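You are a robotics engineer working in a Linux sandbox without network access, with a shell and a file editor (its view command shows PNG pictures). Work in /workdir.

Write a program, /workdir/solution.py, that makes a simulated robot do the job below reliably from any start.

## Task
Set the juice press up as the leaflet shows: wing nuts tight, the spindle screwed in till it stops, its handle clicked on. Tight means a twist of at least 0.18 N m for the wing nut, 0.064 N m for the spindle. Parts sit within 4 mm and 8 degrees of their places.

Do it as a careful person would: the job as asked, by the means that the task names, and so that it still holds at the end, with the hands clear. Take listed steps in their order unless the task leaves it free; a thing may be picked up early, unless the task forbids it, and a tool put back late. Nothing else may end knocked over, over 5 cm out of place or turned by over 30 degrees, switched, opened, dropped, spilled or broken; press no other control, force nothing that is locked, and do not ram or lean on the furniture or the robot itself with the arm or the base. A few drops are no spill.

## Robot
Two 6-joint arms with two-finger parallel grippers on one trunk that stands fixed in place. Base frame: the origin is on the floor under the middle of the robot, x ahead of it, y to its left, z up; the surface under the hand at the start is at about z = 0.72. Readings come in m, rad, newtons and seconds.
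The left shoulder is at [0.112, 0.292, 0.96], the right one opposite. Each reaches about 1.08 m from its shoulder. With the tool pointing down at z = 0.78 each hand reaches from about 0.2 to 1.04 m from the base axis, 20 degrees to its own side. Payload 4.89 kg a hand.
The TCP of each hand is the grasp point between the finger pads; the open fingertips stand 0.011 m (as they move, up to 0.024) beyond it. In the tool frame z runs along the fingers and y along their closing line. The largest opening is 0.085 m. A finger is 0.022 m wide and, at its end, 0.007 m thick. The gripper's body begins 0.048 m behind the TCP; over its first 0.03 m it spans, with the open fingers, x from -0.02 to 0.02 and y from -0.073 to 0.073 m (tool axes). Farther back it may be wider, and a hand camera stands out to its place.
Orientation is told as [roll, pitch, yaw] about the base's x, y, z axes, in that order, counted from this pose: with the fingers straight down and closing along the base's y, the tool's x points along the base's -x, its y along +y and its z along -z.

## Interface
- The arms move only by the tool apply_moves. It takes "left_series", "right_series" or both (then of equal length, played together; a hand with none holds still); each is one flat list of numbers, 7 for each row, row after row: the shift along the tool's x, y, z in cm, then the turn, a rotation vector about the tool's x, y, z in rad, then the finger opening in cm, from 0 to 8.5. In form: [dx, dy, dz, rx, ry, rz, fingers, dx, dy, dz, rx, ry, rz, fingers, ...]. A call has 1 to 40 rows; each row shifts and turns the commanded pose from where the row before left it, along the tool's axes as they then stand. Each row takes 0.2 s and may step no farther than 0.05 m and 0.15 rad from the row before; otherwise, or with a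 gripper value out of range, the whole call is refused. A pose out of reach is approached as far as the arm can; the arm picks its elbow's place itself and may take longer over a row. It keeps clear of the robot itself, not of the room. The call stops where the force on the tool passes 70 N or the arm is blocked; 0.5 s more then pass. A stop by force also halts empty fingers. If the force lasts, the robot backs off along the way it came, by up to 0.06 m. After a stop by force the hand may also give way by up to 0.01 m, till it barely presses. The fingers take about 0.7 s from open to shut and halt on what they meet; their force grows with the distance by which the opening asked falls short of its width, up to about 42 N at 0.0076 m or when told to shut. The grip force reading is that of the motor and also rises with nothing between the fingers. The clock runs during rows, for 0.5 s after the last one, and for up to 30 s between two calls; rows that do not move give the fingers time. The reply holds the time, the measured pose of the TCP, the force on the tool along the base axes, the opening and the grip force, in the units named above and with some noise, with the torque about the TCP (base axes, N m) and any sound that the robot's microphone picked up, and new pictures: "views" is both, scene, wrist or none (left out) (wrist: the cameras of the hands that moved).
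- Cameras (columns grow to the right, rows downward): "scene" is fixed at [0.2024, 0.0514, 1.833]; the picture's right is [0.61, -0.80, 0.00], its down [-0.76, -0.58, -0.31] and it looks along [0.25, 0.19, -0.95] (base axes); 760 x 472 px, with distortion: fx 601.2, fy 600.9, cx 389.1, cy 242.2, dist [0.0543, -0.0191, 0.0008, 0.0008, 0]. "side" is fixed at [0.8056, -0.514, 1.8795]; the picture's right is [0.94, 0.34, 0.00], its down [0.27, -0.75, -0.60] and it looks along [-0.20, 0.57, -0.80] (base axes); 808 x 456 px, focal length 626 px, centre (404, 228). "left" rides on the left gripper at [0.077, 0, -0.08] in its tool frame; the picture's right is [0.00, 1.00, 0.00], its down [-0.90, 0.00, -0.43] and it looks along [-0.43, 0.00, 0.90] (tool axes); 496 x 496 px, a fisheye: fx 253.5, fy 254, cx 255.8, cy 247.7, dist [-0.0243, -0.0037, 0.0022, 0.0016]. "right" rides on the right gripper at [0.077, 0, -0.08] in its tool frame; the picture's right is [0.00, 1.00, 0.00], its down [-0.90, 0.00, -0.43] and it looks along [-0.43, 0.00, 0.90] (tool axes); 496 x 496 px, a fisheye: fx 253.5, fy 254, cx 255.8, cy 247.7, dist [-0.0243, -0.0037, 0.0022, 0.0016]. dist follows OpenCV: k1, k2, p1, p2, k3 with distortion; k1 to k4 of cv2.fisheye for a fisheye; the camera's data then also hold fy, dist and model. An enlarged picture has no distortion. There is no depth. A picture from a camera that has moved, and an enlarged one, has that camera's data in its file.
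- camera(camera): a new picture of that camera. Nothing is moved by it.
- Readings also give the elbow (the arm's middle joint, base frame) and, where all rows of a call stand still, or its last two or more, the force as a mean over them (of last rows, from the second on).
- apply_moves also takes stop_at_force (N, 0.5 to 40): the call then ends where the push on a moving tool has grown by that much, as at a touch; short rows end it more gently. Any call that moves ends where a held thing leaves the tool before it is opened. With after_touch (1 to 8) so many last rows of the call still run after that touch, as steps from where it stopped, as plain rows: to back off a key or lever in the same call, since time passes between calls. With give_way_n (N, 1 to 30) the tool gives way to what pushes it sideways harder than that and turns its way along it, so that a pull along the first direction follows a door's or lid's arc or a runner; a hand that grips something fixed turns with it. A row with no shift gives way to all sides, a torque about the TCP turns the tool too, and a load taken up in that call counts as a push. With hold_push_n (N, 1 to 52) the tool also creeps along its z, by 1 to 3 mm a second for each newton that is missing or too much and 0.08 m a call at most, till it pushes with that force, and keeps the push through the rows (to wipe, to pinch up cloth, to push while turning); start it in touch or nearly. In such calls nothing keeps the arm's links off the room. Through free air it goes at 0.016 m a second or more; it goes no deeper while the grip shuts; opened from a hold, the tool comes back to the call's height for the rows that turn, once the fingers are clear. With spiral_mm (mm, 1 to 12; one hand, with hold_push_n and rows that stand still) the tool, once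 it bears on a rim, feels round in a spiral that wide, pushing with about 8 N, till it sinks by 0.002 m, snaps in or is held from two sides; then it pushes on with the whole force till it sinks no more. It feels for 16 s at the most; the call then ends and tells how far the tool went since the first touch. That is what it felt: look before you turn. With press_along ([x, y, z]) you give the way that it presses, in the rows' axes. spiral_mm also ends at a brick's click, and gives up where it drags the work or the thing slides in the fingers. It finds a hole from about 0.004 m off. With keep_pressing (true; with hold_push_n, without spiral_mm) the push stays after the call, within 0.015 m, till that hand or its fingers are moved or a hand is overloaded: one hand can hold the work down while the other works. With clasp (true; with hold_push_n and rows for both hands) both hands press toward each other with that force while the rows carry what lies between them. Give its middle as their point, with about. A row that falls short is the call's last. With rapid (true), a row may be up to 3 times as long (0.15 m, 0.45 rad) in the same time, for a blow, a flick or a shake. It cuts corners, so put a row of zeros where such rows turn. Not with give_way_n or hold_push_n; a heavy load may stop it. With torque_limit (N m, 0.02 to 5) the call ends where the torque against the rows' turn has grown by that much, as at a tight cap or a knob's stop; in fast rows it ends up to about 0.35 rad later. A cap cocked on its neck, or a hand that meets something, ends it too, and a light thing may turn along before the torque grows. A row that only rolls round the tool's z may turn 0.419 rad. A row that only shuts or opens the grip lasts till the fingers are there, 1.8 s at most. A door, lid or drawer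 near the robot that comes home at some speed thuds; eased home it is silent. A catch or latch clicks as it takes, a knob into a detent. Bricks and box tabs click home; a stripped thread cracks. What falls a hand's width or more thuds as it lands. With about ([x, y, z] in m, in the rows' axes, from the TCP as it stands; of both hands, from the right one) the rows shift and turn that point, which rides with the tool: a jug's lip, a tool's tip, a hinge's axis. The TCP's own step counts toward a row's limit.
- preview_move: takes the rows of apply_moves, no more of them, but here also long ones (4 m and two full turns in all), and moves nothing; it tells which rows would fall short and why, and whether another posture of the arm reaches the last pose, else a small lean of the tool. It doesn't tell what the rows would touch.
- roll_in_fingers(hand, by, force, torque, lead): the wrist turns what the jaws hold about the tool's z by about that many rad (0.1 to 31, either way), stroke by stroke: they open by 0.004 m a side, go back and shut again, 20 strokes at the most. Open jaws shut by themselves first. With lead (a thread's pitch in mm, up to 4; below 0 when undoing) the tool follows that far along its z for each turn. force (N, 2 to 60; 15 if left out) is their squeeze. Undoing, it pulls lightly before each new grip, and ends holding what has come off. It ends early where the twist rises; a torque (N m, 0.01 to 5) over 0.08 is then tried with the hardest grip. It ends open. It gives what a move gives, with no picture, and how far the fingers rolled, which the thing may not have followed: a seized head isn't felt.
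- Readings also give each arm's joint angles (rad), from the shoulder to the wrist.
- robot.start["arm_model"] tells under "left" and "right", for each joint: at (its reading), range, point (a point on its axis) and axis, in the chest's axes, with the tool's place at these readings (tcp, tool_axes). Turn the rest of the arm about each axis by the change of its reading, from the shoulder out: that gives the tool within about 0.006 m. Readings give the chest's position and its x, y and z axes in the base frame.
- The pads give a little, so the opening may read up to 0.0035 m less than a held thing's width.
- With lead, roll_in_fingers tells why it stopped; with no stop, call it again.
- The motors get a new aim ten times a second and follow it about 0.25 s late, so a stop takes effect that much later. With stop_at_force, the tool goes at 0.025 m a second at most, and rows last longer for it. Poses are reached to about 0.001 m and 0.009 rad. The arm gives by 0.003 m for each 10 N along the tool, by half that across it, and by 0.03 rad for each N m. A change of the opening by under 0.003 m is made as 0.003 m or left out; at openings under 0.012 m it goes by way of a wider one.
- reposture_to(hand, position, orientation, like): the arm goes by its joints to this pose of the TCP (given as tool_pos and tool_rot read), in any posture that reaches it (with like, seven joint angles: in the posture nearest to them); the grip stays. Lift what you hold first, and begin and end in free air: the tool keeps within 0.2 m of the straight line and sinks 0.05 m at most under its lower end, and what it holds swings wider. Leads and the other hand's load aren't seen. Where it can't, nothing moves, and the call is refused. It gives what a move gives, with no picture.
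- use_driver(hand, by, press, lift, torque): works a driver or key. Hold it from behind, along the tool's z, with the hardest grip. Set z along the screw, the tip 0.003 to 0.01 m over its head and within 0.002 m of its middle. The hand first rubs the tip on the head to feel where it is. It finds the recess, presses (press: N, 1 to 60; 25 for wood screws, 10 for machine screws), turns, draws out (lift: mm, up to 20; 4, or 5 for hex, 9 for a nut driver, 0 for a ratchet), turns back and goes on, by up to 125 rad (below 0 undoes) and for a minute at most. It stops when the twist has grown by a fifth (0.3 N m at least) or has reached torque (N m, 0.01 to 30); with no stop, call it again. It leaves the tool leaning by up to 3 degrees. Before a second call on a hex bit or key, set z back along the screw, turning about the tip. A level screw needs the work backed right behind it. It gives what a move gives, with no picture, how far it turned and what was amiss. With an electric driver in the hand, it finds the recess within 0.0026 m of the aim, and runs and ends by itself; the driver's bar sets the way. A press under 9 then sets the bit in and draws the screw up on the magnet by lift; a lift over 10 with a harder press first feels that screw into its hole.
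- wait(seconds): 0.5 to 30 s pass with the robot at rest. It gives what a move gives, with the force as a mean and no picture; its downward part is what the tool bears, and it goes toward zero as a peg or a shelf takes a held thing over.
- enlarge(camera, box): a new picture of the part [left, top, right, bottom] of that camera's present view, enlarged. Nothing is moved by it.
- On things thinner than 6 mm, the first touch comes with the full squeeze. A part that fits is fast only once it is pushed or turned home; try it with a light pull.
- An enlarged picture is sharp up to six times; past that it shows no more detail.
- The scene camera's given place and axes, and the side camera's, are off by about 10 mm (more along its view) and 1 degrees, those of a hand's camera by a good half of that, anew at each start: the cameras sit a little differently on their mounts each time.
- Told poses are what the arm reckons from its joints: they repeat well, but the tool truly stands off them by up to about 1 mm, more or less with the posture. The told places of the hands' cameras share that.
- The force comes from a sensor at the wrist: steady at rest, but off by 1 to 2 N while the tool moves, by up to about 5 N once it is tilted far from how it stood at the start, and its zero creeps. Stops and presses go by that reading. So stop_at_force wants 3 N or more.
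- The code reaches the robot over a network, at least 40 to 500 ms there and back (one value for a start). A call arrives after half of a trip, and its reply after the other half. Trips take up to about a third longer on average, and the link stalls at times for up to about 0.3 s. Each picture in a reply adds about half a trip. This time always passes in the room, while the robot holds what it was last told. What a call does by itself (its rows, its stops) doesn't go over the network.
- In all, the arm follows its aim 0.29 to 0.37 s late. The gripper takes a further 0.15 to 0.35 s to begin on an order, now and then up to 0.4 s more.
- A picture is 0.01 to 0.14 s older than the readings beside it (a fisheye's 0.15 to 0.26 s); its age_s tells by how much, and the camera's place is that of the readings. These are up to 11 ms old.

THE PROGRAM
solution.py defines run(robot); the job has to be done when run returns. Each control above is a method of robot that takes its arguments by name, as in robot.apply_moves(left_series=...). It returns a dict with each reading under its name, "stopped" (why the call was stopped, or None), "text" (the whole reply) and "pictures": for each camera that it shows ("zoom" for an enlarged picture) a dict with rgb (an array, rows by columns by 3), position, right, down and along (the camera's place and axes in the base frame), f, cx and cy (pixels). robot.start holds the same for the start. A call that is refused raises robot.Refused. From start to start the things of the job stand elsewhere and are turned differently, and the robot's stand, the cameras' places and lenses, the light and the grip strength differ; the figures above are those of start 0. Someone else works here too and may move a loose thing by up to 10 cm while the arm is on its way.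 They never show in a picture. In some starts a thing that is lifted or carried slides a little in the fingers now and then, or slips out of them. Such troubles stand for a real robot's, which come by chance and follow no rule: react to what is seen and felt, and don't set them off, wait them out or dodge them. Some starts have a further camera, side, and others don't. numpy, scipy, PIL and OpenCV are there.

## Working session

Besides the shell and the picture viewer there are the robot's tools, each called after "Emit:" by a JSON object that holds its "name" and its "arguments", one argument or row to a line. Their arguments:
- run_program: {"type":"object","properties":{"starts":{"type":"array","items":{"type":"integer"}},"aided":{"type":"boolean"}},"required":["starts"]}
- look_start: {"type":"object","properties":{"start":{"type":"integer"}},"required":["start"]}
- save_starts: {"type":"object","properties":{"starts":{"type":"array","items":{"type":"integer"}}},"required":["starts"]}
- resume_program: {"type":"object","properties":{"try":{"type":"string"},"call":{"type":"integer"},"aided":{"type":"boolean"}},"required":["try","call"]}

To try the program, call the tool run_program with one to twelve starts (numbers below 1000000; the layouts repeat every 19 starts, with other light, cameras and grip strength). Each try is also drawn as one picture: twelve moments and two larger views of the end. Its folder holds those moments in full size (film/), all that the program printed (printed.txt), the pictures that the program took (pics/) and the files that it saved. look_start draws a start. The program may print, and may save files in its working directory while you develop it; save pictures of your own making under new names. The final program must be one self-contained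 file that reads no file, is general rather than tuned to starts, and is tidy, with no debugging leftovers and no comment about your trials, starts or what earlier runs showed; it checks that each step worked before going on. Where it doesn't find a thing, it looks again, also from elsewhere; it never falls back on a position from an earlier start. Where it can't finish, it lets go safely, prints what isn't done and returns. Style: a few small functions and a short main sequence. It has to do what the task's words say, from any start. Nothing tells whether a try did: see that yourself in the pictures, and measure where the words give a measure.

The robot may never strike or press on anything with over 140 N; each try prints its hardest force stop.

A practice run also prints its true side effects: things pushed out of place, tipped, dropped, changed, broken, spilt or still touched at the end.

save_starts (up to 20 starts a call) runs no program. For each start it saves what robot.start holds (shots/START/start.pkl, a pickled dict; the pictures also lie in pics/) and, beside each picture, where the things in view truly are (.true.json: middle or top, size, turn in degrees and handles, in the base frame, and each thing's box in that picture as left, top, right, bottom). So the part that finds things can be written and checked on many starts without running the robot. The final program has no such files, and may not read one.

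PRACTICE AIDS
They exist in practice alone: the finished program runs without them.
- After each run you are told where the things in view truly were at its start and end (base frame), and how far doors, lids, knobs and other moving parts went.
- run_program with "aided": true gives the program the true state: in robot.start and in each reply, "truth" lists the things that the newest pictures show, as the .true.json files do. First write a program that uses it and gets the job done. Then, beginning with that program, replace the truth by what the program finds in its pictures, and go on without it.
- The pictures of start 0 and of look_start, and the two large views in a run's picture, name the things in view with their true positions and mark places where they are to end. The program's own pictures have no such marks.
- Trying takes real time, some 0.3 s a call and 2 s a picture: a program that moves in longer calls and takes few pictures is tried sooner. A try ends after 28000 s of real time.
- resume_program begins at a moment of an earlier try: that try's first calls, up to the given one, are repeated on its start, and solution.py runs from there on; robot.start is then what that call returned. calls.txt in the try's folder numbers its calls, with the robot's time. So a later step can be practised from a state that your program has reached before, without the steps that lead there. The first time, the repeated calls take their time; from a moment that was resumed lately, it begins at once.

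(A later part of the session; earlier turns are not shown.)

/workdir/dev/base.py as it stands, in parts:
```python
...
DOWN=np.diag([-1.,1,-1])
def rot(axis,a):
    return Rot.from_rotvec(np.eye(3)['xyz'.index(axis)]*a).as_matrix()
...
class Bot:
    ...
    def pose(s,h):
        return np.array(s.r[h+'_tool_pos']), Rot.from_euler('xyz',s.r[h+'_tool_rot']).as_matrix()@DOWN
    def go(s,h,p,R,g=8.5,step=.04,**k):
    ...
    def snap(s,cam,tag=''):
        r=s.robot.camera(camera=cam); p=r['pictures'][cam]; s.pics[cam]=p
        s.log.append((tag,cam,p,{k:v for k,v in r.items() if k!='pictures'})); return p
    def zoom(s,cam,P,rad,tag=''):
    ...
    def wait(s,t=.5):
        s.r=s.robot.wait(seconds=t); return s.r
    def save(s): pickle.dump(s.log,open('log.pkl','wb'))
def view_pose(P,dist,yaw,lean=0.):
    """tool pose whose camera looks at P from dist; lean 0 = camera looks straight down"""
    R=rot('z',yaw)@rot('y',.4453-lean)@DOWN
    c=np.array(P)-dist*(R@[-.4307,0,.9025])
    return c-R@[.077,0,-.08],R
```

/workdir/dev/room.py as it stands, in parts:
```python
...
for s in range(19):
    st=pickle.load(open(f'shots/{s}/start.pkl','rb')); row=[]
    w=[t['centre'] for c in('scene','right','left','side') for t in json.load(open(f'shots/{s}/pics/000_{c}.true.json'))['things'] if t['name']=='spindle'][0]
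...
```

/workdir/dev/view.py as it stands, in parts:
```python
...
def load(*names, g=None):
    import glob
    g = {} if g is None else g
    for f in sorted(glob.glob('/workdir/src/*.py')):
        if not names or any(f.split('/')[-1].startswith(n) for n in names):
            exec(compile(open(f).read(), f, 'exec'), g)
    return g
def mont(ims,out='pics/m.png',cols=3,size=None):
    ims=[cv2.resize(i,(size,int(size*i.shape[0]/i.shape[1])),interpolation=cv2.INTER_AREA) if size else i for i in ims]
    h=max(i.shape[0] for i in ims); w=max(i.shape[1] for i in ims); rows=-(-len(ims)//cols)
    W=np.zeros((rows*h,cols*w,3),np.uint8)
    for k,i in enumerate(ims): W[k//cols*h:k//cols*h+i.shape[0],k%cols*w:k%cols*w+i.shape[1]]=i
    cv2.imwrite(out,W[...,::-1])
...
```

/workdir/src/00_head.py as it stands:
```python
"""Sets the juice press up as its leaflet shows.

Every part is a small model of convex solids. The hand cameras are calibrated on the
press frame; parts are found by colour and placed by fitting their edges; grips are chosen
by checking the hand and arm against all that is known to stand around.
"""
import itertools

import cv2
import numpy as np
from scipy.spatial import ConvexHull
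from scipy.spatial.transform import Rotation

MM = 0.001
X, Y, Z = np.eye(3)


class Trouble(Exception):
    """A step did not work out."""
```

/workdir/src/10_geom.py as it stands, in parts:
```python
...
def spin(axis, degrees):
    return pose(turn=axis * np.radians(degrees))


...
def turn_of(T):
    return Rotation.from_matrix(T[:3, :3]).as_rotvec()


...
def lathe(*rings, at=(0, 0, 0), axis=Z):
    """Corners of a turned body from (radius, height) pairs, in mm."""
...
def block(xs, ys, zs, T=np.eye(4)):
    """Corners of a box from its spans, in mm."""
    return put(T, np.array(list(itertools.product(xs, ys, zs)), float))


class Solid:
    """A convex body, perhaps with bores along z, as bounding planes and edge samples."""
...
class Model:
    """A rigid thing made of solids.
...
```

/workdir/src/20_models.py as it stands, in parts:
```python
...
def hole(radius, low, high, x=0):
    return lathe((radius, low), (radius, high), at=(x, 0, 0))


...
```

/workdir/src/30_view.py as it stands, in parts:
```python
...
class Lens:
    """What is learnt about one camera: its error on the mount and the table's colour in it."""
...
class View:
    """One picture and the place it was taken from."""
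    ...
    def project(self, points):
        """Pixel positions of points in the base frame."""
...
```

View /workdir/pics/m.png

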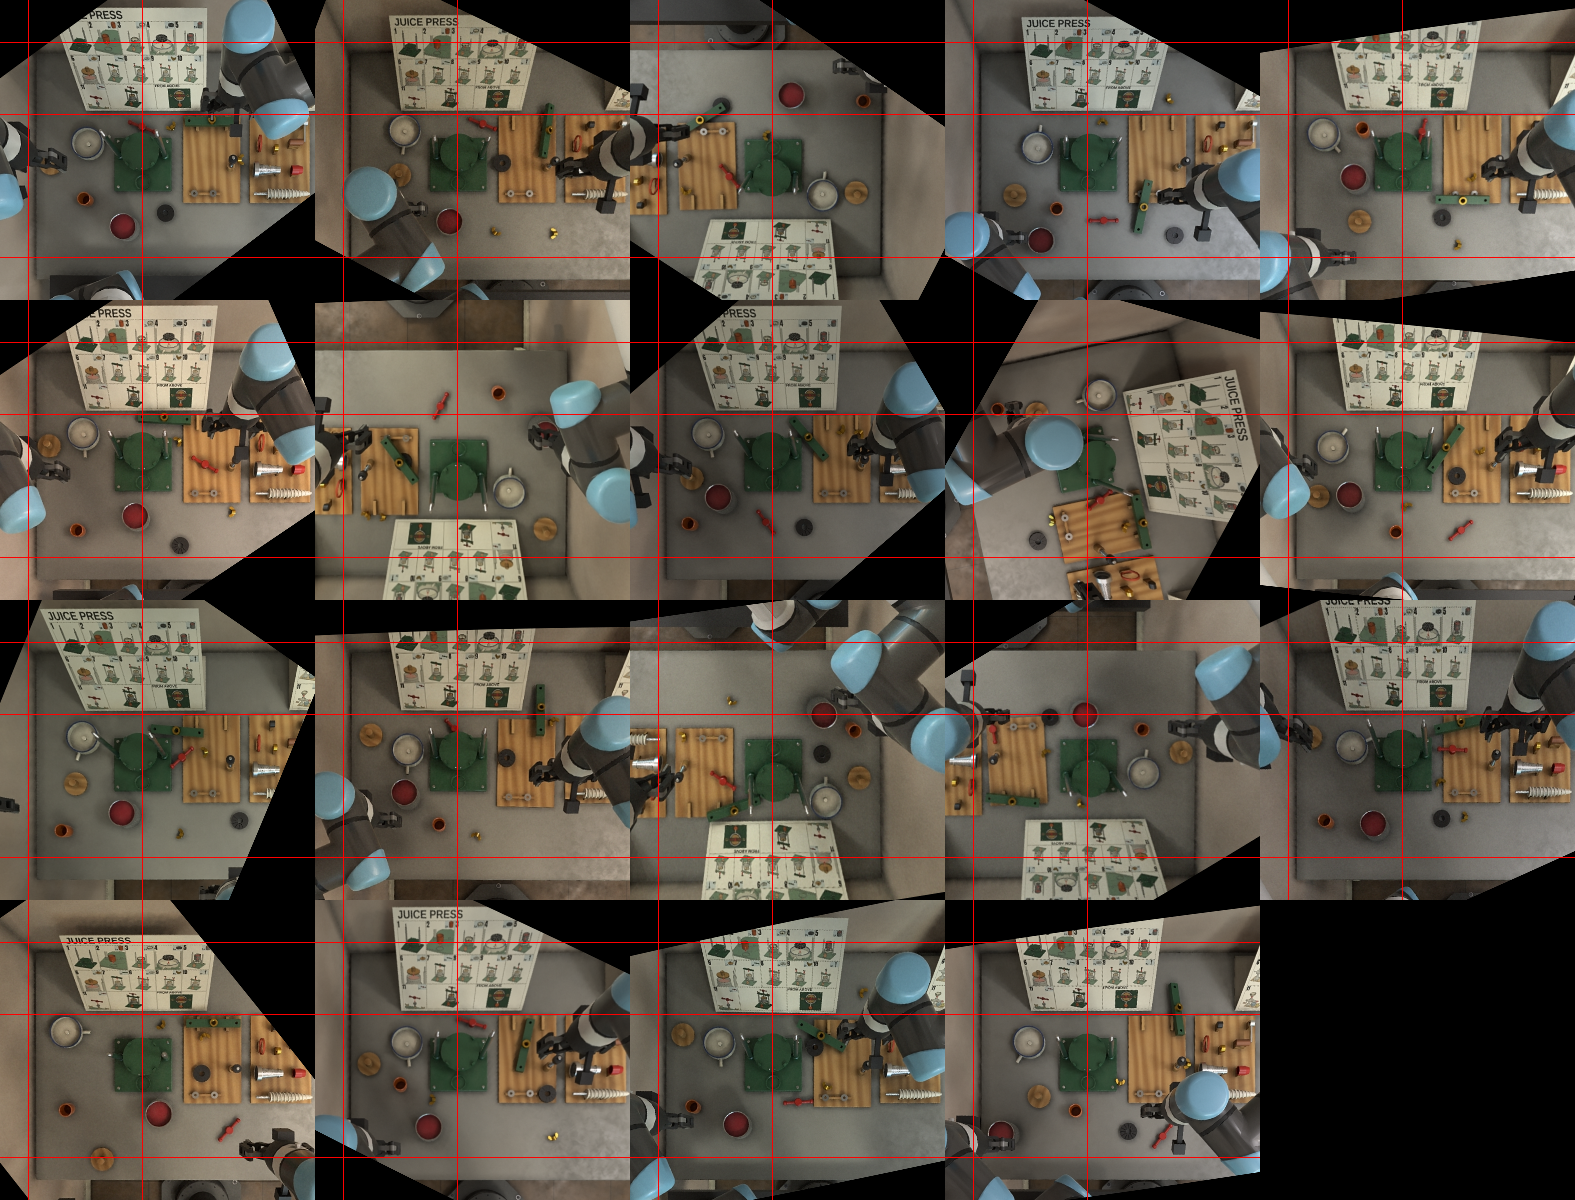

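```bash
cd /workdir; grep -A14 "START 9 " all_truth.txt | cut -c1-70; cat > dev/exp2.py <<'EOF'
def run(robot):
    b=Bot(robot)
    b.go('right',[.42,-.3,1.05],DOWN)
    def st(r,h='left'): return r['time_s'],r[h+'_tool_pos'],r[h+'_tool_rot'],r[h+'_force'],r[h+'_ft_torque'],r[h+'_finger_gap'],r[h+'_finger_force']
    b.go('left',[.45,.3,1.1],DOWN); print(st(b.r))
    for i in range(4):
        b.wait(.5); p=b.snap('left','noise') if i>1 else None
        print(st(b.r),p and (p['position'],p['along']))
    C=np.array([.60,.262,.80])
    for yaw,lean,d in ((0,0.,.42),(0,0,.32),(0,.45,.55),(0,.8,.33),(0,.8,.45),(-.8,.7,.36),(-1.57,.6,.45),(-1.57,.2,.34),(-2.4,.1,.40),(-1.2,.3,.4),(0,.4,.4),(.8,.6,.36),(1.57,.7,.45),(1.57,.2,.34),(2.6,.2,.42),(1.3,.3,.4),(0,.4,.4)):
        p,R=view_pose(C,d,yaw,lean); p[2]=max(p[2],1.0 if p[0]>.5 else .9)
        b.go('left',p,R); b.wait(1); b.zoom('left',C,.15,'frame')
    b.go('left',[.38,.15,1.0],DOWN)
    for g in (8.5,6,4,2,0):
        b.go('left',[.33,.17,.76],DOWN,g); b.wait(1)
        r=b.go('left',[.33,.17,.72],DOWN,g,stop_at_force=4); print('touch',g,st(r),r['stopped']); b.wait(1); print(st(b.r))
        b.go('left',[.33,.17,.78],DOWN,g); b.wait(1); print(st(b.r))
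        b.snap('left','fingers'); b.zoom('left',b.pose('left')[0],.07,'fingers')
    # hand seen by the other hand
    R=rot('x',1.3)@rot('z',np.pi/2)@DOWN
    b.go('right',[.40,-.22,1.0],rot('z',1.57)@DOWN)
    b.go('right',[.40,-.17,.98],rot('x',1.1)@rot('z',1.57)@DOWN)
    for yaw,g in((0,8.5),(1.57,8.5),(1.57,2)):
        b.go('left',[.40,.15,.92],rot('z',yaw)@DOWN,g); b.wait(1); b.zoom('right',[.40,.15,1.01],.16,'hand')
    b.go('right',[.40,-.25,1.05],rot('z',1.57)@DOWN)
    b.go('right',[.42,-.4,1.05],DOWN)
    b.save()
EOF
cat dev/base.py dev/exp2.py > solution.py
```

```text
START 9 [0.4418, 0.5302, 1.0908] [0.4739, 0.0098, 1.1404] [-0.0001, 0.
    auger [0.49, -0.214, 0.76] [0.032, 0.032, 0.188] -96.0 90 [0.744, 
    cone sieve [0.57, -0.164, 0.76] [0.054, 0.054, 0.088] 89.0 90 [0.7
    cross beam [0.645, 0.117, 0.748] [0.184, 0.028, 0.026] -35.0 2 [0.
    drain disc [0.556, 0.076, 0.733] [0.059, 0.059, 0.01] -172.0 0 [0.
    juice beaker [0.358, 0.287, 0.741] [0.044, 0.043, 0.042] 56.0 0 [0
    juice pan [0.666, 0.5, 0.732] [0.107, 0.134, 0.024] 55.0 0 [0.72, 
    mill seal [0.66, -0.14, 0.76] [0.054, 0.054, 0.006] -13.0 90 [0.73
    parts board [0.618, 0.022, 0.74] [0.2, 0.305, 0.04] -90.0 0 [0.72,
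    press basket [0.474, 0.44, 0.757] [0.086, 0.086, 0.075] -55.0 0 [0
    press handle [0.368, 0.061, 0.729] [0.104, 0.025, 0.018] 130.0 0 [
    pressing plate [0.486, 0.561, 0.736] [0.078, 0.078, 0.032] 91.0 0 
    spindle [0.585, -0.043, 0.784] [0.027, 0.027, 0.113] -90.0 0 [0.72
    washer [0.495, 0.017, 0.738] [0.023, 0.023, 0.003] -90.0 0 [0.737,
    washer [0.495, 0.082, 0.738] [0.023, 0.023, 0.003] -90.0 0 [0.737,
```

Emit:
{"name": "run_program", "arguments": {
  "starts": [9]
}}

```text
start 9: the program ran to its end; ended at 149 s after 113 calls; force stops 0; side effects: none; picture: runs/004_start9/film.png
truly, at the start (base frame, m): juice beaker middle [0.358, 0.287, 0.741], turned 56.0 degrees; juice pan middle [0.666, 0.5, 0.732], turned 55.0 degrees; drain disc middle [0.556, 0.076, 0.733], turned -172.0 degrees; press basket middle [0.474, 0.44, 0.757], turned -55.0 degrees; pressing plate middle [0.486, 0.561, 0.736], turned 91.0 degrees; cross beam middle [0.645, 0.117, 0.748], turned -35.0 degrees; washer middle [0.495, 0.082, 0.738], turned -90.0 degrees; washer middle [0.495, 0.017, 0.738], turned -90.0 degrees; wing nut middle [0.642, -0.004, 0.736], turned 109.0 degrees; wing nut middle [0.452, 0.249, 0.728], turned -52.0 degrees; spindle middle [0.585, -0.043, 0.784], turned -90.0 degrees; press handle middle [0.368, 0.061, 0.729], turned 130.0 degrees; cone sieve middle [0.57, -0.164, 0.76], turned 89.0 degrees; parts board middle [0.618, 0.022, 0.74], turned -90.0 degrees; auger middle [0.49, -0.214, 0.76], turned -96.0 degrees; mill seal middle [0.66, -0.14, 0.76], turned -13.0 degrees
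truly, at the end (base frame, m): juice beaker middle [0.358, 0.287, 0.741], turned 56.0 degrees; juice pan middle [0.666, 0.5, 0.732], turned 55.0 degrees; drain disc middle [0.556, 0.076, 0.733], turned -172.0 degrees; press basket middle [0.474, 0.44, 0.757], turned -55.0 degrees; pressing plate middle [0.486, 0.561, 0.736], turned 91.0 degrees; cross beam middle [0.645, 0.117, 0.748], turned -35.0 degrees; washer middle [0.495, 0.082, 0.738], turned -90.0 degrees; washer middle [0.495, 0.017, 0.738], turned -90.0 degrees; wing nut middle [0.642, -0.004, 0.736], turned 109.0 degrees; wing nut middle [0.452, 0.249, 0.728], turned -52.0 degrees; spindle middle [0.585, -0.043, 0.784], turned -90.0 degrees; press handle middle [0.368, 0.061, 0.729], turned 130.0 degrees; parts board middle [0.618, 0.022, 0.74], turned -90.0 degrees; auger middle [0.49, -0.214, 0.76], turned -96.0 degrees; peel spout middle [0.57, -0.265, 0.76], turned 88.0 degrees; cone sieve middle [0.57, -0.164, 0.76], turned 89.0 degrees
 row's line, as far along as the tool got
touch 6 (93.0, [0.3299, 0.1699, 0.7385], [0.0, 0.0, 0.004], [-0.6, 0.7, 2.0], [-0.13, 0.0, 0.0], 0.0604, 0.0) stopped in row 2 (left hand): the force on the tool changed by as much as was asked; the commanded pose now lies on the row's line, as far along as the tool got
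(94.7, [0.3299, 0.1699, 0.7385], [0.0, -0.002, 0.004], [0.1, 1.3, 0.9], [-0.17, -0.02, 0.03], 0.0604, 0.3)
(97.5, [0.3302, 0.17, 0.7797], [0.0, 0.003, -0.005], [-0.5, 0.1, -0.2], [0.0, -0.05, 0.01], 0.0604, 0.1)
STOP stopped in row 1 (left hand): the force on the tool changed by as much as was asked; the commanded pose now lies on the row's line, as far along as the tool got
touch 4 (102.8, [0.3302, 0.1696, 0.7423], [0.0, 0.004, 0.004], [-0.7, 0.1, 1.2], [-0.02, -0.08, 0.02], 0.0404, 0.0) stopped in row 1 (left hand): the force on the tool changed by as much as was asked; the commanded pose now lies on the row's line, as far along as the tool got
(104.4, [0.3302, 0.1696, 0.7423], [0.0, 0.002, 0.004], [-0.3, 0.5, 0.7], [-0.04, -0.06, 0.02], 0.0404, 0.2)
(107.0, [0.3294, 0.1708, 0.7796], [-0.002, -0.007, -0.005], [-1.1, 1.0, -0.1], [-0.14, -0.15, 0.01], 0.0404, 0.0)
STOP stopped in row 2 (left hand): the force on the tool changed by as much as was asked; the commanded pose now lies on the row's line, as far along as the tool got
touch 2 (112.2, [0.3297, 0.1698, 0.7438], [0.0, 0.004, 0.003], [-0.2, 0.1, 1.2], [-0.01, -0.11, 0.0], 0.0204, 0.0) stopped in row 2 (left hand): the force on the tool changed by as much as was asked; the commanded pose now lies on the row's line, as far along as the tool got
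(113.8, [0.3296, 0.1697, 0.7438], [0.0, 0.004, 0.003], [-0.8, 0.3, 0.6], [-0.02, -0.12, 0.02], 0.0204, 0.1)
(116.4, [0.3301, 0.1706, 0.7801], [-0.002, 0.0, -0.004], [-0.7, 1.0, -0.2], [-0.12, -0.09, 0.0], 0.0204, 0.0)
STOP stopped in row 2 (left hand): the force on the tool changed by as much as was asked; the commanded pose now lies on the row's line, as far along as the tool got
touch 0 (121.8, [0.33, 0.1698, 0.7437], [0.0, 0.002, -0.002], [-0.6, 0.5, -0.7], [-0.09, -0.09, 0.01], 0.0, 24.3) stopped in row 2 (left hand): the force on the tool changed by as much as was asked; the commanded pose now lies on the row's line, as far along as the tool got
(123.4, [0.33, 0.1698, 0.7437], [0.0, 0.002, -0.002], [-0.7, 0.7, -0.8], [-0.08, -0.08, 0.01], 0.0, 24.2)
(126.0, [0.3303, 0.1696, 0.78], [0.0, -0.005, 0.007], [0.2, 0.6, -0.3], [-0.09, 0.03, 0.0], 0.0, 24.2)
```

```bash
cd /workdir; cat runs/004_start9/printed.txt
```

```text
(4.5, [0.45, 0.2992, 1.0998], [0.003, 0.002, 0.0], [-0.6, 0.3, -0.2], [-0.06, -0.07, 0.01], 0.0852, 0.1)
(5.6, [0.4501, 0.2997, 1.0998], [0.0, 0.002, 0.0], [-0.6, 0.2, 0.1], [-0.04, -0.06, 0.01], 0.0852, 0.1) None
(6.8, [0.4501, 0.2996, 1.0998], [0.0, 0.002, -0.001], [-0.6, 0.6, 0.1], [-0.1, -0.06, 0.02], 0.0852, 0.0) None
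(7.9, [0.4501, 0.2996, 1.0998], [0.0, 0.002, -0.001], [-0.5, 0.4, 0.1], [-0.07, -0.05, 0.01], 0.0852, 0.0) (array([0.3728, 0.3002, 1.18  ]), array([ 4.289e-01, -1.000e-04, -9.034e-01]))
(9.2, [0.4501, 0.2996, 1.0998], [0.0, 0.002, -0.001], [-0.5, 0.5, 0.2], [-0.08, -0.04, 0.01], 0.0852, 0.0) (array([0.3728, 0.3003, 1.18  ]), array([ 4.289e-01, -1.000e-04, -9.033e-01]))
STOP stopped in row 2 (left hand): the force on the tool changed by as much as was asked; the commanded pose now lies on the row's line, as far along as the tool got
touch 8.5 (82.8, [0.3306, 0.1702, 0.7305], [0.0, 0.002, 0.004], [-0.3, -0.4, 2.0], [0.02, -0.08, 0.0], 0.0852, 0.1) stopped in row 2 (left hand): the force on the tool changed by as much as was asked; the commanded pose now lies on the row's line, as far along as the tool got
(84.5, [0.3304, 0.1691, 0.7309], [-0.003, 0.002, 0.004], [-0.8, 0.2, 0.9], [-0.03, -0.08, 0.02], 0.0852, 0.0)
(87.5, [0.3298, 0.1704, 0.7798], [0.002, 0.0, -0.005], [-0.8, 0.6, -0.8], [-0.07, -0.1, 0.0], 0.0852, 0.1)
STOP stopped in row 2 (left hand): the force on the tool changed by as much as was asked; the commanded pose now lies on the row's line, as far along as the tool got
touch 6 (93.0, [0.3299, 0.1699, 0.7385], [0.0, 0.0, 0.004], [-0.6, 0.7, 2.0], [-0.13, 0.0, 0.0], 0.0604, 0.0) stopped in row 2 (left hand): the force on the tool changed by as much as was asked; the commanded pose now lies on the row's line, as far along as the tool got
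(94.7, [0.3299, 0.1699, 0.7385], [0.0, -0.002, 0.004], [0.1, 1.3, 0.9], [-0.17, -0.02, 0.03], 0.0604, 0.3)
(97.5, [0.3302, 0.17, 0.7797], [0.0, 0.003, -0.005], [-0.5, 0.1, -0.2], [0.0, -0.05, 0.01], 0.0604, 0.1)
STOP stopped in row 1 (left hand): the force on the tool changed by as much as was asked; the commanded pose now lies on the row's line, as far along as the tool got
touch 4 (102.8, [0.3302, 0.1696, 0.7423], [0.0, 0.004, 0.004], [-0.7, 0.1, 1.2], [-0.02, -0.08, 0.02], 0.0404, 0.0) stopped in row 1 (left hand): the force on the tool changed by as much as was asked; the commanded pose now lies on the row's line, as far along as the tool got
(104.4, [0.3302, 0.1696, 0.7423], [0.0, 0.002, 0.004], [-0.3, 0.5, 0.7], [-0.04, -0.06, 0.02], 0.0404, 0.2)
(107.0, [0.3294, 0.1708, 0.7796], [-0.002, -0.007, -0.005], [-1.1, 1.0, -0.1], [-0.14, -0.15, 0.01], 0.0404, 0.0)
STOP stopped in row 2 (left hand): the force on the tool changed by as much as was asked; the commanded pose now lies on the row's line, as far along as the tool got
touch 2 (112.2, [0.3297, 0.1698, 0.7438], [0.0, 0.004, 0.003], [-0.2, 0.1, 1.2], [-0.01, -0.11, 0.0], 0.0204, 0.0) stopped in row 2 (left hand): the force on the tool changed by as much as was asked; the commanded pose now lies on the row's line, as far along as the tool got
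(113.8, [0.3296, 0.1697, 0.7438], [0.0, 0.004, 0.003], [-0.8, 0.3, 0.6], [-0.02, -0.12, 0.02], 0.0204, 0.1)
(116.4, [0.3301, 0.1706, 0.7801], [-0.002, 0.0, -0.004], [-0.7, 1.0, -0.2], [-0.12, -0.09, 0.0], 0.0204, 0.0)
STOP stopped in row 2 (left hand): the force on the tool changed by as much as was asked; the commanded pose now lies on the row's line, as far along as the tool got
touch 0 (121.8, [0.33, 0.1698, 0.7437], [0.0, 0.002, -0.002], [-0.6, 0.5, -0.7], [-0.09, -0.09, 0.01], 0.0, 24.3) stopped in row 2 (left hand): the force on the tool changed by as much as was asked; the commanded pose now lies on the row's line, as far along as the tool got
(123.4, [0.33, 0.1698, 0.7437], [0.0, 0.002, -0.002], [-0.7, 0.7, -0.8], [-0.08, -0.08, 0.01], 0.0, 24.2)
(126.0, [0.3303, 0.1696, 0.78], [0.0, -0.005, 0.007], [0.2, 0.6, -0.3], [-0.09, 0.03, 0.0], 0.0, 24.2)
```

```bash
cd /workdir; cat > dev/meas2.py <<'EOF'
import sys,pickle,time; sys.path.insert(0,'dev')
from meas1 import *
L=pickle.load(open('runs/004_start9/log.pkl','rb'))
lens=Lens(L[0][2])
V=[View(l[2],lens) for l in L if l[0]=='frame']
free=[.004,.004,.002,1e-5,1e-5,.1]
T,s=fit(FRAME,pose((.625,.262,.72)),V,free,[.006,.004,.002,.001,.0006],lens=lens); print(s,T[:3,3],turn_of(T),lens.error[:3,3]*1000,turn_of(lens.error)*1000)
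def frame(x0=-118.5,x1=65,hy=99,pr=63,pz0=55,pz=61,rx=-91.5,ro=26,ri=22,rz=14,bx0=-106,bx1=52,by=85,br=4.6,bz=13,px=-59,py=8.5,pegz=70,l0=55,l1=62,lw=6,lz=70,cr=12.8,cz=25,PY=78,PT=195,ST=230,colr=47,postr=8,sr=4,ch=1.5,tr=2.8,bt=10):
    return Model('frame',Solid(block((x0,x1),(-hy,hy),(0,bt)),'green'),Solid(lathe((colr,bt),(colr,pz0)),'green'),Solid(lathe((pr,pz0),(pr,pz)),'green'),
    Solid(lathe((ro,bt),(ro,rz),at=(rx,0,0)),'green',[hole(ri,bt,rz,rx)]),
    *[Solid(lathe((br,bt),(br,bz),at=(x,y,0))) for x in (bx0,bx1) for y in (-by,by)],
    *[Solid(lathe((2,pz),(2,pegz),at=(px,y,0))) for y in (-py,py)],
    *[Solid(block((l0,l1),(-lw,lw),(pz,lz),spin(Z,a)),'green') for a in (45,135,225,315)],
    *[Solid(lathe(*rings,at=(0,y,0)),colour) for y in (-PY,PY) for colour,*rings in (('green',(cr,bt),(cr,cz)),(None,(postr,cz),(postr,PT)),(None,(sr,PT),(sr,ST-ch),(tr,ST)))])
c=[[pose((*T[:2,3],.72)),V,flat,[]]]
M=go(frame,c,lens=lens,reaches=(.001,.001,.0006,.0006,.0004,.0004,.0004)); print(lens.error[:3,3]*1000,turn_of(lens.error)*1000)
T=c[0][0]
for v in V:
    T2,s=fit(M,T,[v],[.003,.003,.003,1e-5,1e-5,.01],[.001,.0005,.0005]); print(round(s,2),((T2-T)[:3,3]*1000).round(2),(turn_of(inv(T)@T2)*1000).round(1))
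mont([l[2]['rgb'] for l in L if l[0]=='hand']+[l[2]['rgb'] for l in L if l[0]=='fingers'][1::4],size=440)
pickle.dump(lens.error,open('dev/lens9.pkl','wb'))
EOF
time python3 dev/meas2.py
```

```text
0.5440127069241709 [0.62399377 0.26180628 0.72145069] [-9.43640316e-07  3.62509708e-06  2.36582483e-04] [-2.71419803  0.54045634  1.21774427] [  0.2990108   -3.67641466 -10.00914378]
frame [0.57] {'x0': '-119.70±0.13', 'x1': '64.84±0.11', 'hy': '99.33±0.11', 'pr': '63.33±0.07', 'pz0': '56.30±0.15', 'pz': '62.17±0.10', 'rx': '-91.87±0.10', 'ro': '26.05±0.05', 'ri': '22.19±0.06', 'rz': '16.17±0.15', 'bx0': '-107.13±0.12', 'bx1': '52.31±0.10', 'by': '85.57±0.10', 'br': '4.59±0.03', 'bz': '14.09±0.17', 'px': '-59.70±0.09', 'py': '8.59±0.07', 'pegz': '70.88±0.20', 'l0': '55.18±0.10', 'l1': '62.42±0.09', 'lw': '6.04±0.06', 'lz': '70.82±0.16', 'cr': '13.16±0.06', 'cz': '26.79±0.20', 'PY': '78.57±0.08', 'PT': '196.27±0.15', 'ST': '230.11±0.19', 'colr': '47.99±0.14', 'postr': '7.95±0.02', 'sr': '3.84±0.03', 'ch': '1.01±0.19', 'tr': '3.24±0.05', 'bt': '12.00±0.14'}
    [624.2 261.8 720. ] [-0.  0. -0.]
[-2.63640674  0.31306855 -1.06132071] [-0.11549568 -3.87933437 -9.4441812 ]
0.61 [-0.06 -0.34 -0.05] [-0.   0.   0.4]
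0.62 [ 0.01 -0.31  0.35] [-0.  -0.   0.2]
0.6 [ 0.08 -0.12 -1.01] [-0.  -0.   0.2]
0.61 [ 0.13  0.27 -0.07] [ 0.  -0.  -0.4]
0.6 [ 0.49  0.5  -0.62] [ 0.   0.  -0.8]
0.58 [ 0.24 -0.2   0.02] [-0.   0.   0.8]
0.54 [ 0.26 -0.43 -0.54] [-0.   0.   0.5]
0.62 [0.09 0.03 0.63] [-0.   0.   1.4]
0.61 [-0.05  0.08 -0.2 ] [-0.   0.   0.6]
0.59 [-0.19 -0.06 -0.09] [-0.   0.   1.9]
0.62 [0.19 0.01 0.08] [-0.   0.   0.6]
0.61 [-0.07  0.08 -0.4 ] [ 0.   0.  -0.5]
0.6 [-0.23  0.37 -0.26] [ 0.   0.  -0.1]
0.62 [ 0.29 -0.29  0.36] [-0.   0.  -0.6]
0.6 [ 0.17  0.32 -0.16] [0.  0.  0.6]
0.62 [ 0.03 -0.07  0.44] [-0.   0.  -0.4]
0.62 [ 0.07 -0.15 -0.09] [-0.   0.   0.3]
real	0m35.603s
user	0m38.158s
sys	0m0.383s
```

View /workdir/pics/m.png

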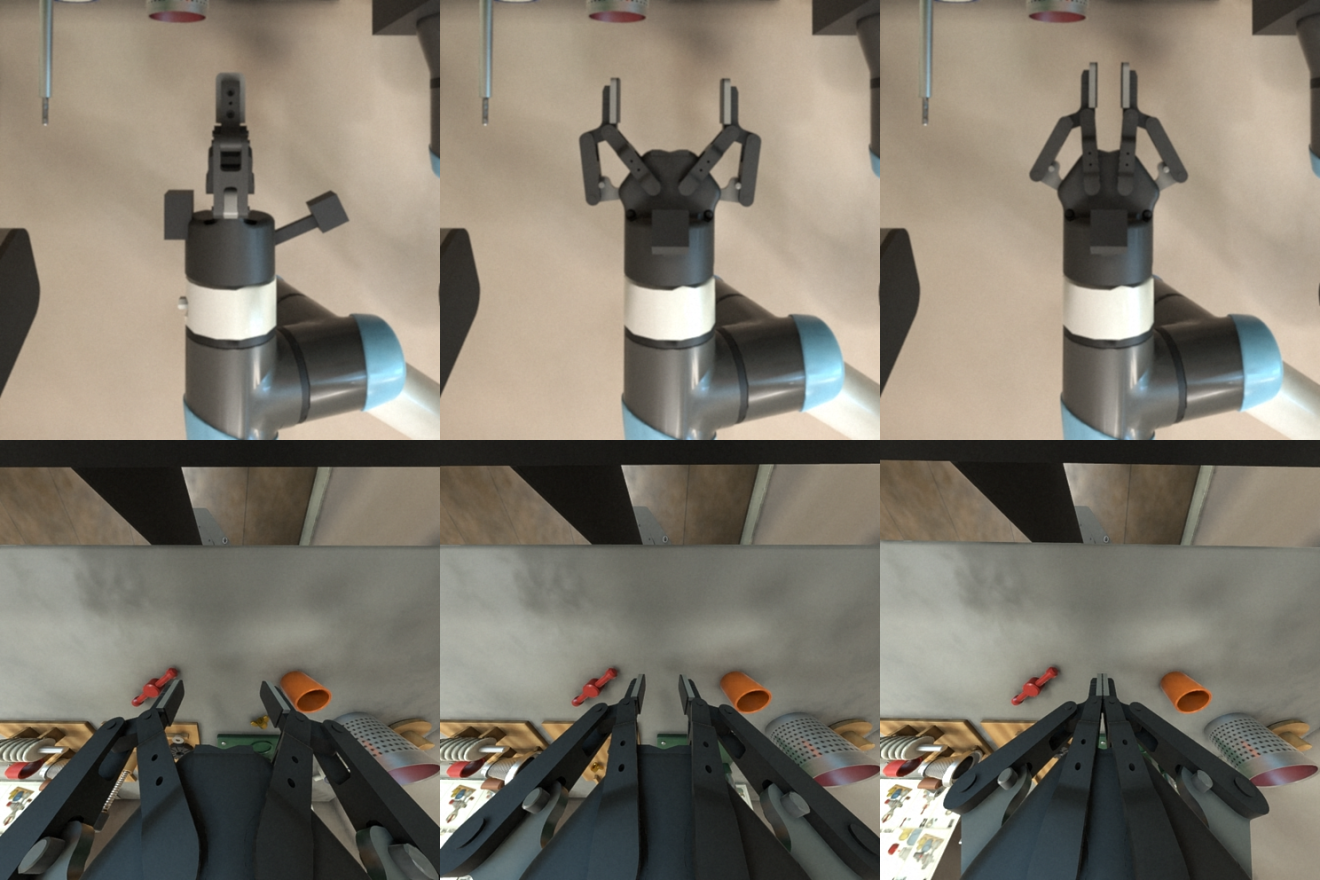

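```bash
cd /workdir; cat > src/20_models.py <<'EOF'
# ---------------------------------------------------------------- the kit and the bench (mm, z up)

def hole(radius, low, high, x=0):
    return lathe((radius, low), (radius, high), at=(x, 0, 0))


def wing(side):
    outline = [(6.8, 3.3), (13.7, 5), (19, 13.8), (17, 21), (11.6, 21), (6.8, 12)]
    return Solid(np.array([(side * x, y, z) for x, z in outline for y in (-1.5, 1.5)]), 'brass')


def easel(ys):
    return Solid(np.array([(x, y, z) for x, z in [(150, 0), (150, 18), (380, 270), (380, 0)] for y in ys]))


ON_SIDE, UPSIDE_DOWN = spin(X, 90), spin(X, 180)
POST_Y, POST_TOP, STUD_TOP, BASE_TOP, PEDESTAL_TOP, RING_X = 78.3, 196, 230, 12, 62, -91.8
FRAME = Model(
    'press frame',
    Solid(block((-119.6, 64.8), (-99.3, 99.3), (0, BASE_TOP)), 'green'),
    Solid(lathe((48, 12), (48, 56)), 'green'),
    Solid(lathe((63.2, 56), (63.2, PEDESTAL_TOP)), 'green'),
    Solid(lathe((26, 12), (26, 16), at=(RING_X, 0, 0)), 'green', [hole(22.2, 12, 16, RING_X)]),
    *[Solid(lathe((4.6, 12), (4.6, 14), at=(x, y, 0))) for x in (-106.9, 52.2) for y in (-85.4, 85.4)],
    *[Solid(lathe((2, 62), (2, 70.8), at=(-59.6, y, 0))) for y in (-8.6, 8.6)],
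    *[Solid(block((55, 62.3), (-6, 6), (62, 70.7), spin(Z, a)), 'green') for a in (45, 135, 225, 315)],
    *[Solid(lathe(*rings, at=(0, y, 0)), colour) for y in (-POST_Y, POST_Y) for colour, *rings in (
        ('green', (13.1, 12), (13.1, 26.8)), (None, (8, 26.8), (8, POST_TOP)),
        (None, (3.85, POST_TOP), (3.85, STUD_TOP - 1), (3.2, STUD_TOP)))],
    colour='green', fold=1)
# The frame is bolted down, so the bench, its walls, the leaflets and the other kit are given from it.
BENCH = Model(
    'bench',
    Solid(block((-430, 400), (-1200, 400), (-50, 0))),
    Solid(block((-1500, 500), (378, 600), (-700, 900))),
    Solid(block((378, 600), (-1500, 600), (-700, 900))),
    easel((-232, 232)), easel((-1000, -440)),
    Solid(block((-158, 155), (-590, -371), (0, 13))),
    Solid(block((-153, 135), (-590, -381), (0, 70))),
    Solid(block((-200, 155), (-1100, -600), (0, 260))))
BOARD = Model(
    'parts board',
    Solid(block((-152.5, 152.5), (-100, 100), (0, 8)), 'wood'),
    Solid(block((-126.5, -119.5), (-23, 78), (8, 17)), 'wood'),
    *[Solid(block((98, 146), (y - 4.5, y + 4.5), (8, 18)), 'wood') for y in (-48, 48)],
    Solid(lathe((13, 8), (13, 40), at=(-33, -65, 0)), 'wood', [lathe((7, 8), (7, 40), at=(-33, -65, 0))]),
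    colour='wood', fold=1)
BEAKER = Model(
    'beaker', Solid(lathe((20, 0), (21.9, 41), (20.6, 42)), 'orange', [hole(19, 3, 42)]),
    Solid(lathe((19.5, 0), (19.5, 3)), 'orange', drawn=False), colour='orange', rests=[ON_SIDE])
PAN = Model(
    'pan',
    Solid(lathe((52.7, 0), (52.7, 22)), None, [hole(48.5, 3, 22)]),
    Solid(lathe((53.5, 22), (53.5, 24)), 'blue', [hole(50, 22, 24)]),
    Solid(lathe((48.5, 0), (48.5, 3)), drawn=False),
    Solid(lathe((7.7, 3), (7.7, 8), (6, 10))),
    Solid(lathe((5, -80.5), (5, -52), at=(0, 0, 8), axis=X)), colour='blue', fold=1)
DISC = Model('drain disc', Solid(lathe((29.8, 0), (29.8, 10)), 'black', [hole(10.2, 0, 10)]), colour='black')
BASKET = Model(
    'basket',
    Solid(lathe((43.5, 0), (43.5, 74), (42.3, 75)), None, [hole(40.7, 0, 75)]),
    Solid(lathe((40.7, 15), (40.7, 58)), 'red'), colour='red')
PLATE = Model('pressing plate', Solid(lathe((39, 0), (39, 8)), 'wood'),
              Solid(lathe((12, 8), (12, 32)), 'wood'), colour='wood')
BEAM = Model(
    'cross beam',
    Solid(block((-92, 92), (-14, 14), (0, 16)), 'green', [hole(5, 0, 16, x) for x in (-POST_Y, POST_Y)]),
    Solid(lathe((13.2, 16), (13.2, 26)), 'brass', [hole(8, 16, 26)]), colour='green', fold=2)
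WASHER = Model('washer', Solid(lathe((11.9, 0), (11.9, 3)), 'grey', [hole(4.5, 0, 3)]), colour='grey')
NUT = Model('wing nut', Solid(lathe((8.1, 0), (8.1, 12)), 'brass', [hole(4.5, 0, 12)]), wing(1), wing(-1),
            colour='brass', fold=2, rests=[ON_SIDE])
SPINDLE = Model(
    'spindle',
    Solid(lathe((3, 0), (6, 3), (6, 85))),
    Solid(lathe((13.7, 85), (13.7, 100), (12.7, 101)), 'black'),
    Solid(lathe((5, 101), (5, 112), (4, 113))), colour='black')
HANDLE = Model(
    'handle',
    Solid(lathe((12.6, 0), (12.6, 16.5), (10.8, 18)), 'red'),
    Solid(lathe((4.9, -42), (4.9, 42), at=(0, 0, 10), axis=X), 'red'),
    *[Solid(lathe((4.9, s * 39.5), (7.5, s * 42.5), (7.5, s * 48.7), (4.2, s * 52), at=(0, 0, 10), axis=X), 'red')
      for s in (-1, 1)], colour='red', fold=2)


def fingertip(gap):
    """How far the fingertips stand beyond the TCP at an opening (both in mm)."""
    return np.interp(gap, [0, 20, 40, 60, 72, 85], [23.7, 23.9, 22.3, 18.5, 15.2, 10.7])


@functools.cache
def gripper(gap):
    """The hand at an opening (mm), in the tool frame."""
    tip, y = fingertip(gap), gap / 2
    links = [(13, y, tip - 38), (13, y + 15, tip - 38), (14, y + 33, tip - 46), (20, y, tip - 56),
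             (20, 64 + y / 4, -73 - y / 2), (20, 0, -95), (20, 45, -103)]
    fingers = [block((-11, 11), (y, y + 7.5), (tip - 38, tip)), block((-9, 9), (y, y + 14), (tip - 38, tip - 7)),
               np.array([(side * a, b, c) for a, b, c in links for side in (-1, 1)])]
    return Model('hand', *[Solid(f * [1, side, 1]) for f in fingers for side in (-1, 1)],
                 Solid(block((-20, 20), (-25, 25), (-103, -48))), Solid(lathe((39, -300), (39, -100))),
                 Solid(block((35, 100), (-16, 16), (-128, -82))), Solid(block((-58, -30), (-20, 20), (-130, -84))))


EOF
sed -i 's/^import itertools/import functools\nimport itertools/' src/00_head.py
cat > dev/room2.py <<'EOF'
import sys,pickle,time,json; sys.path.insert(0,'dev')
from view import *
G=load(); globals().update(G)
out=[]
for s,F in ((0,(.575,.262)),(6,(.775,.212)),(4,(.725,.262))):
  st=pickle.load(open(f'shots/{s}/start.pkl','rb')); T=pose((*F,.72))
  for c in('scene','side'):
    p=st['pictures'][c]; v=View(p,Lens(p))
    T2,s2=fit(FRAME,T,[v],[.03,.03,.01,.02,.02,.02],[.015,.008,.004,.002,.002])
    im=v.rgb.copy()
    for so in BENCH.solids:
        e=so.edges; 
        for k in np.linspace(-.5,.5,7):
            for u in v.project(put(T2,e[:,:3]+e[:,3:6]*e[:,13:14]*k)):
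                if abs(u).max()<2000: cv2.circle(im,(int(u[0]),int(u[1])),1,(255,0,255),-1)
    out.append(im)
mont(out[:4],cols=2,size=700)
EOF
python3 dev/room2.py
```

```text
(no output)
```

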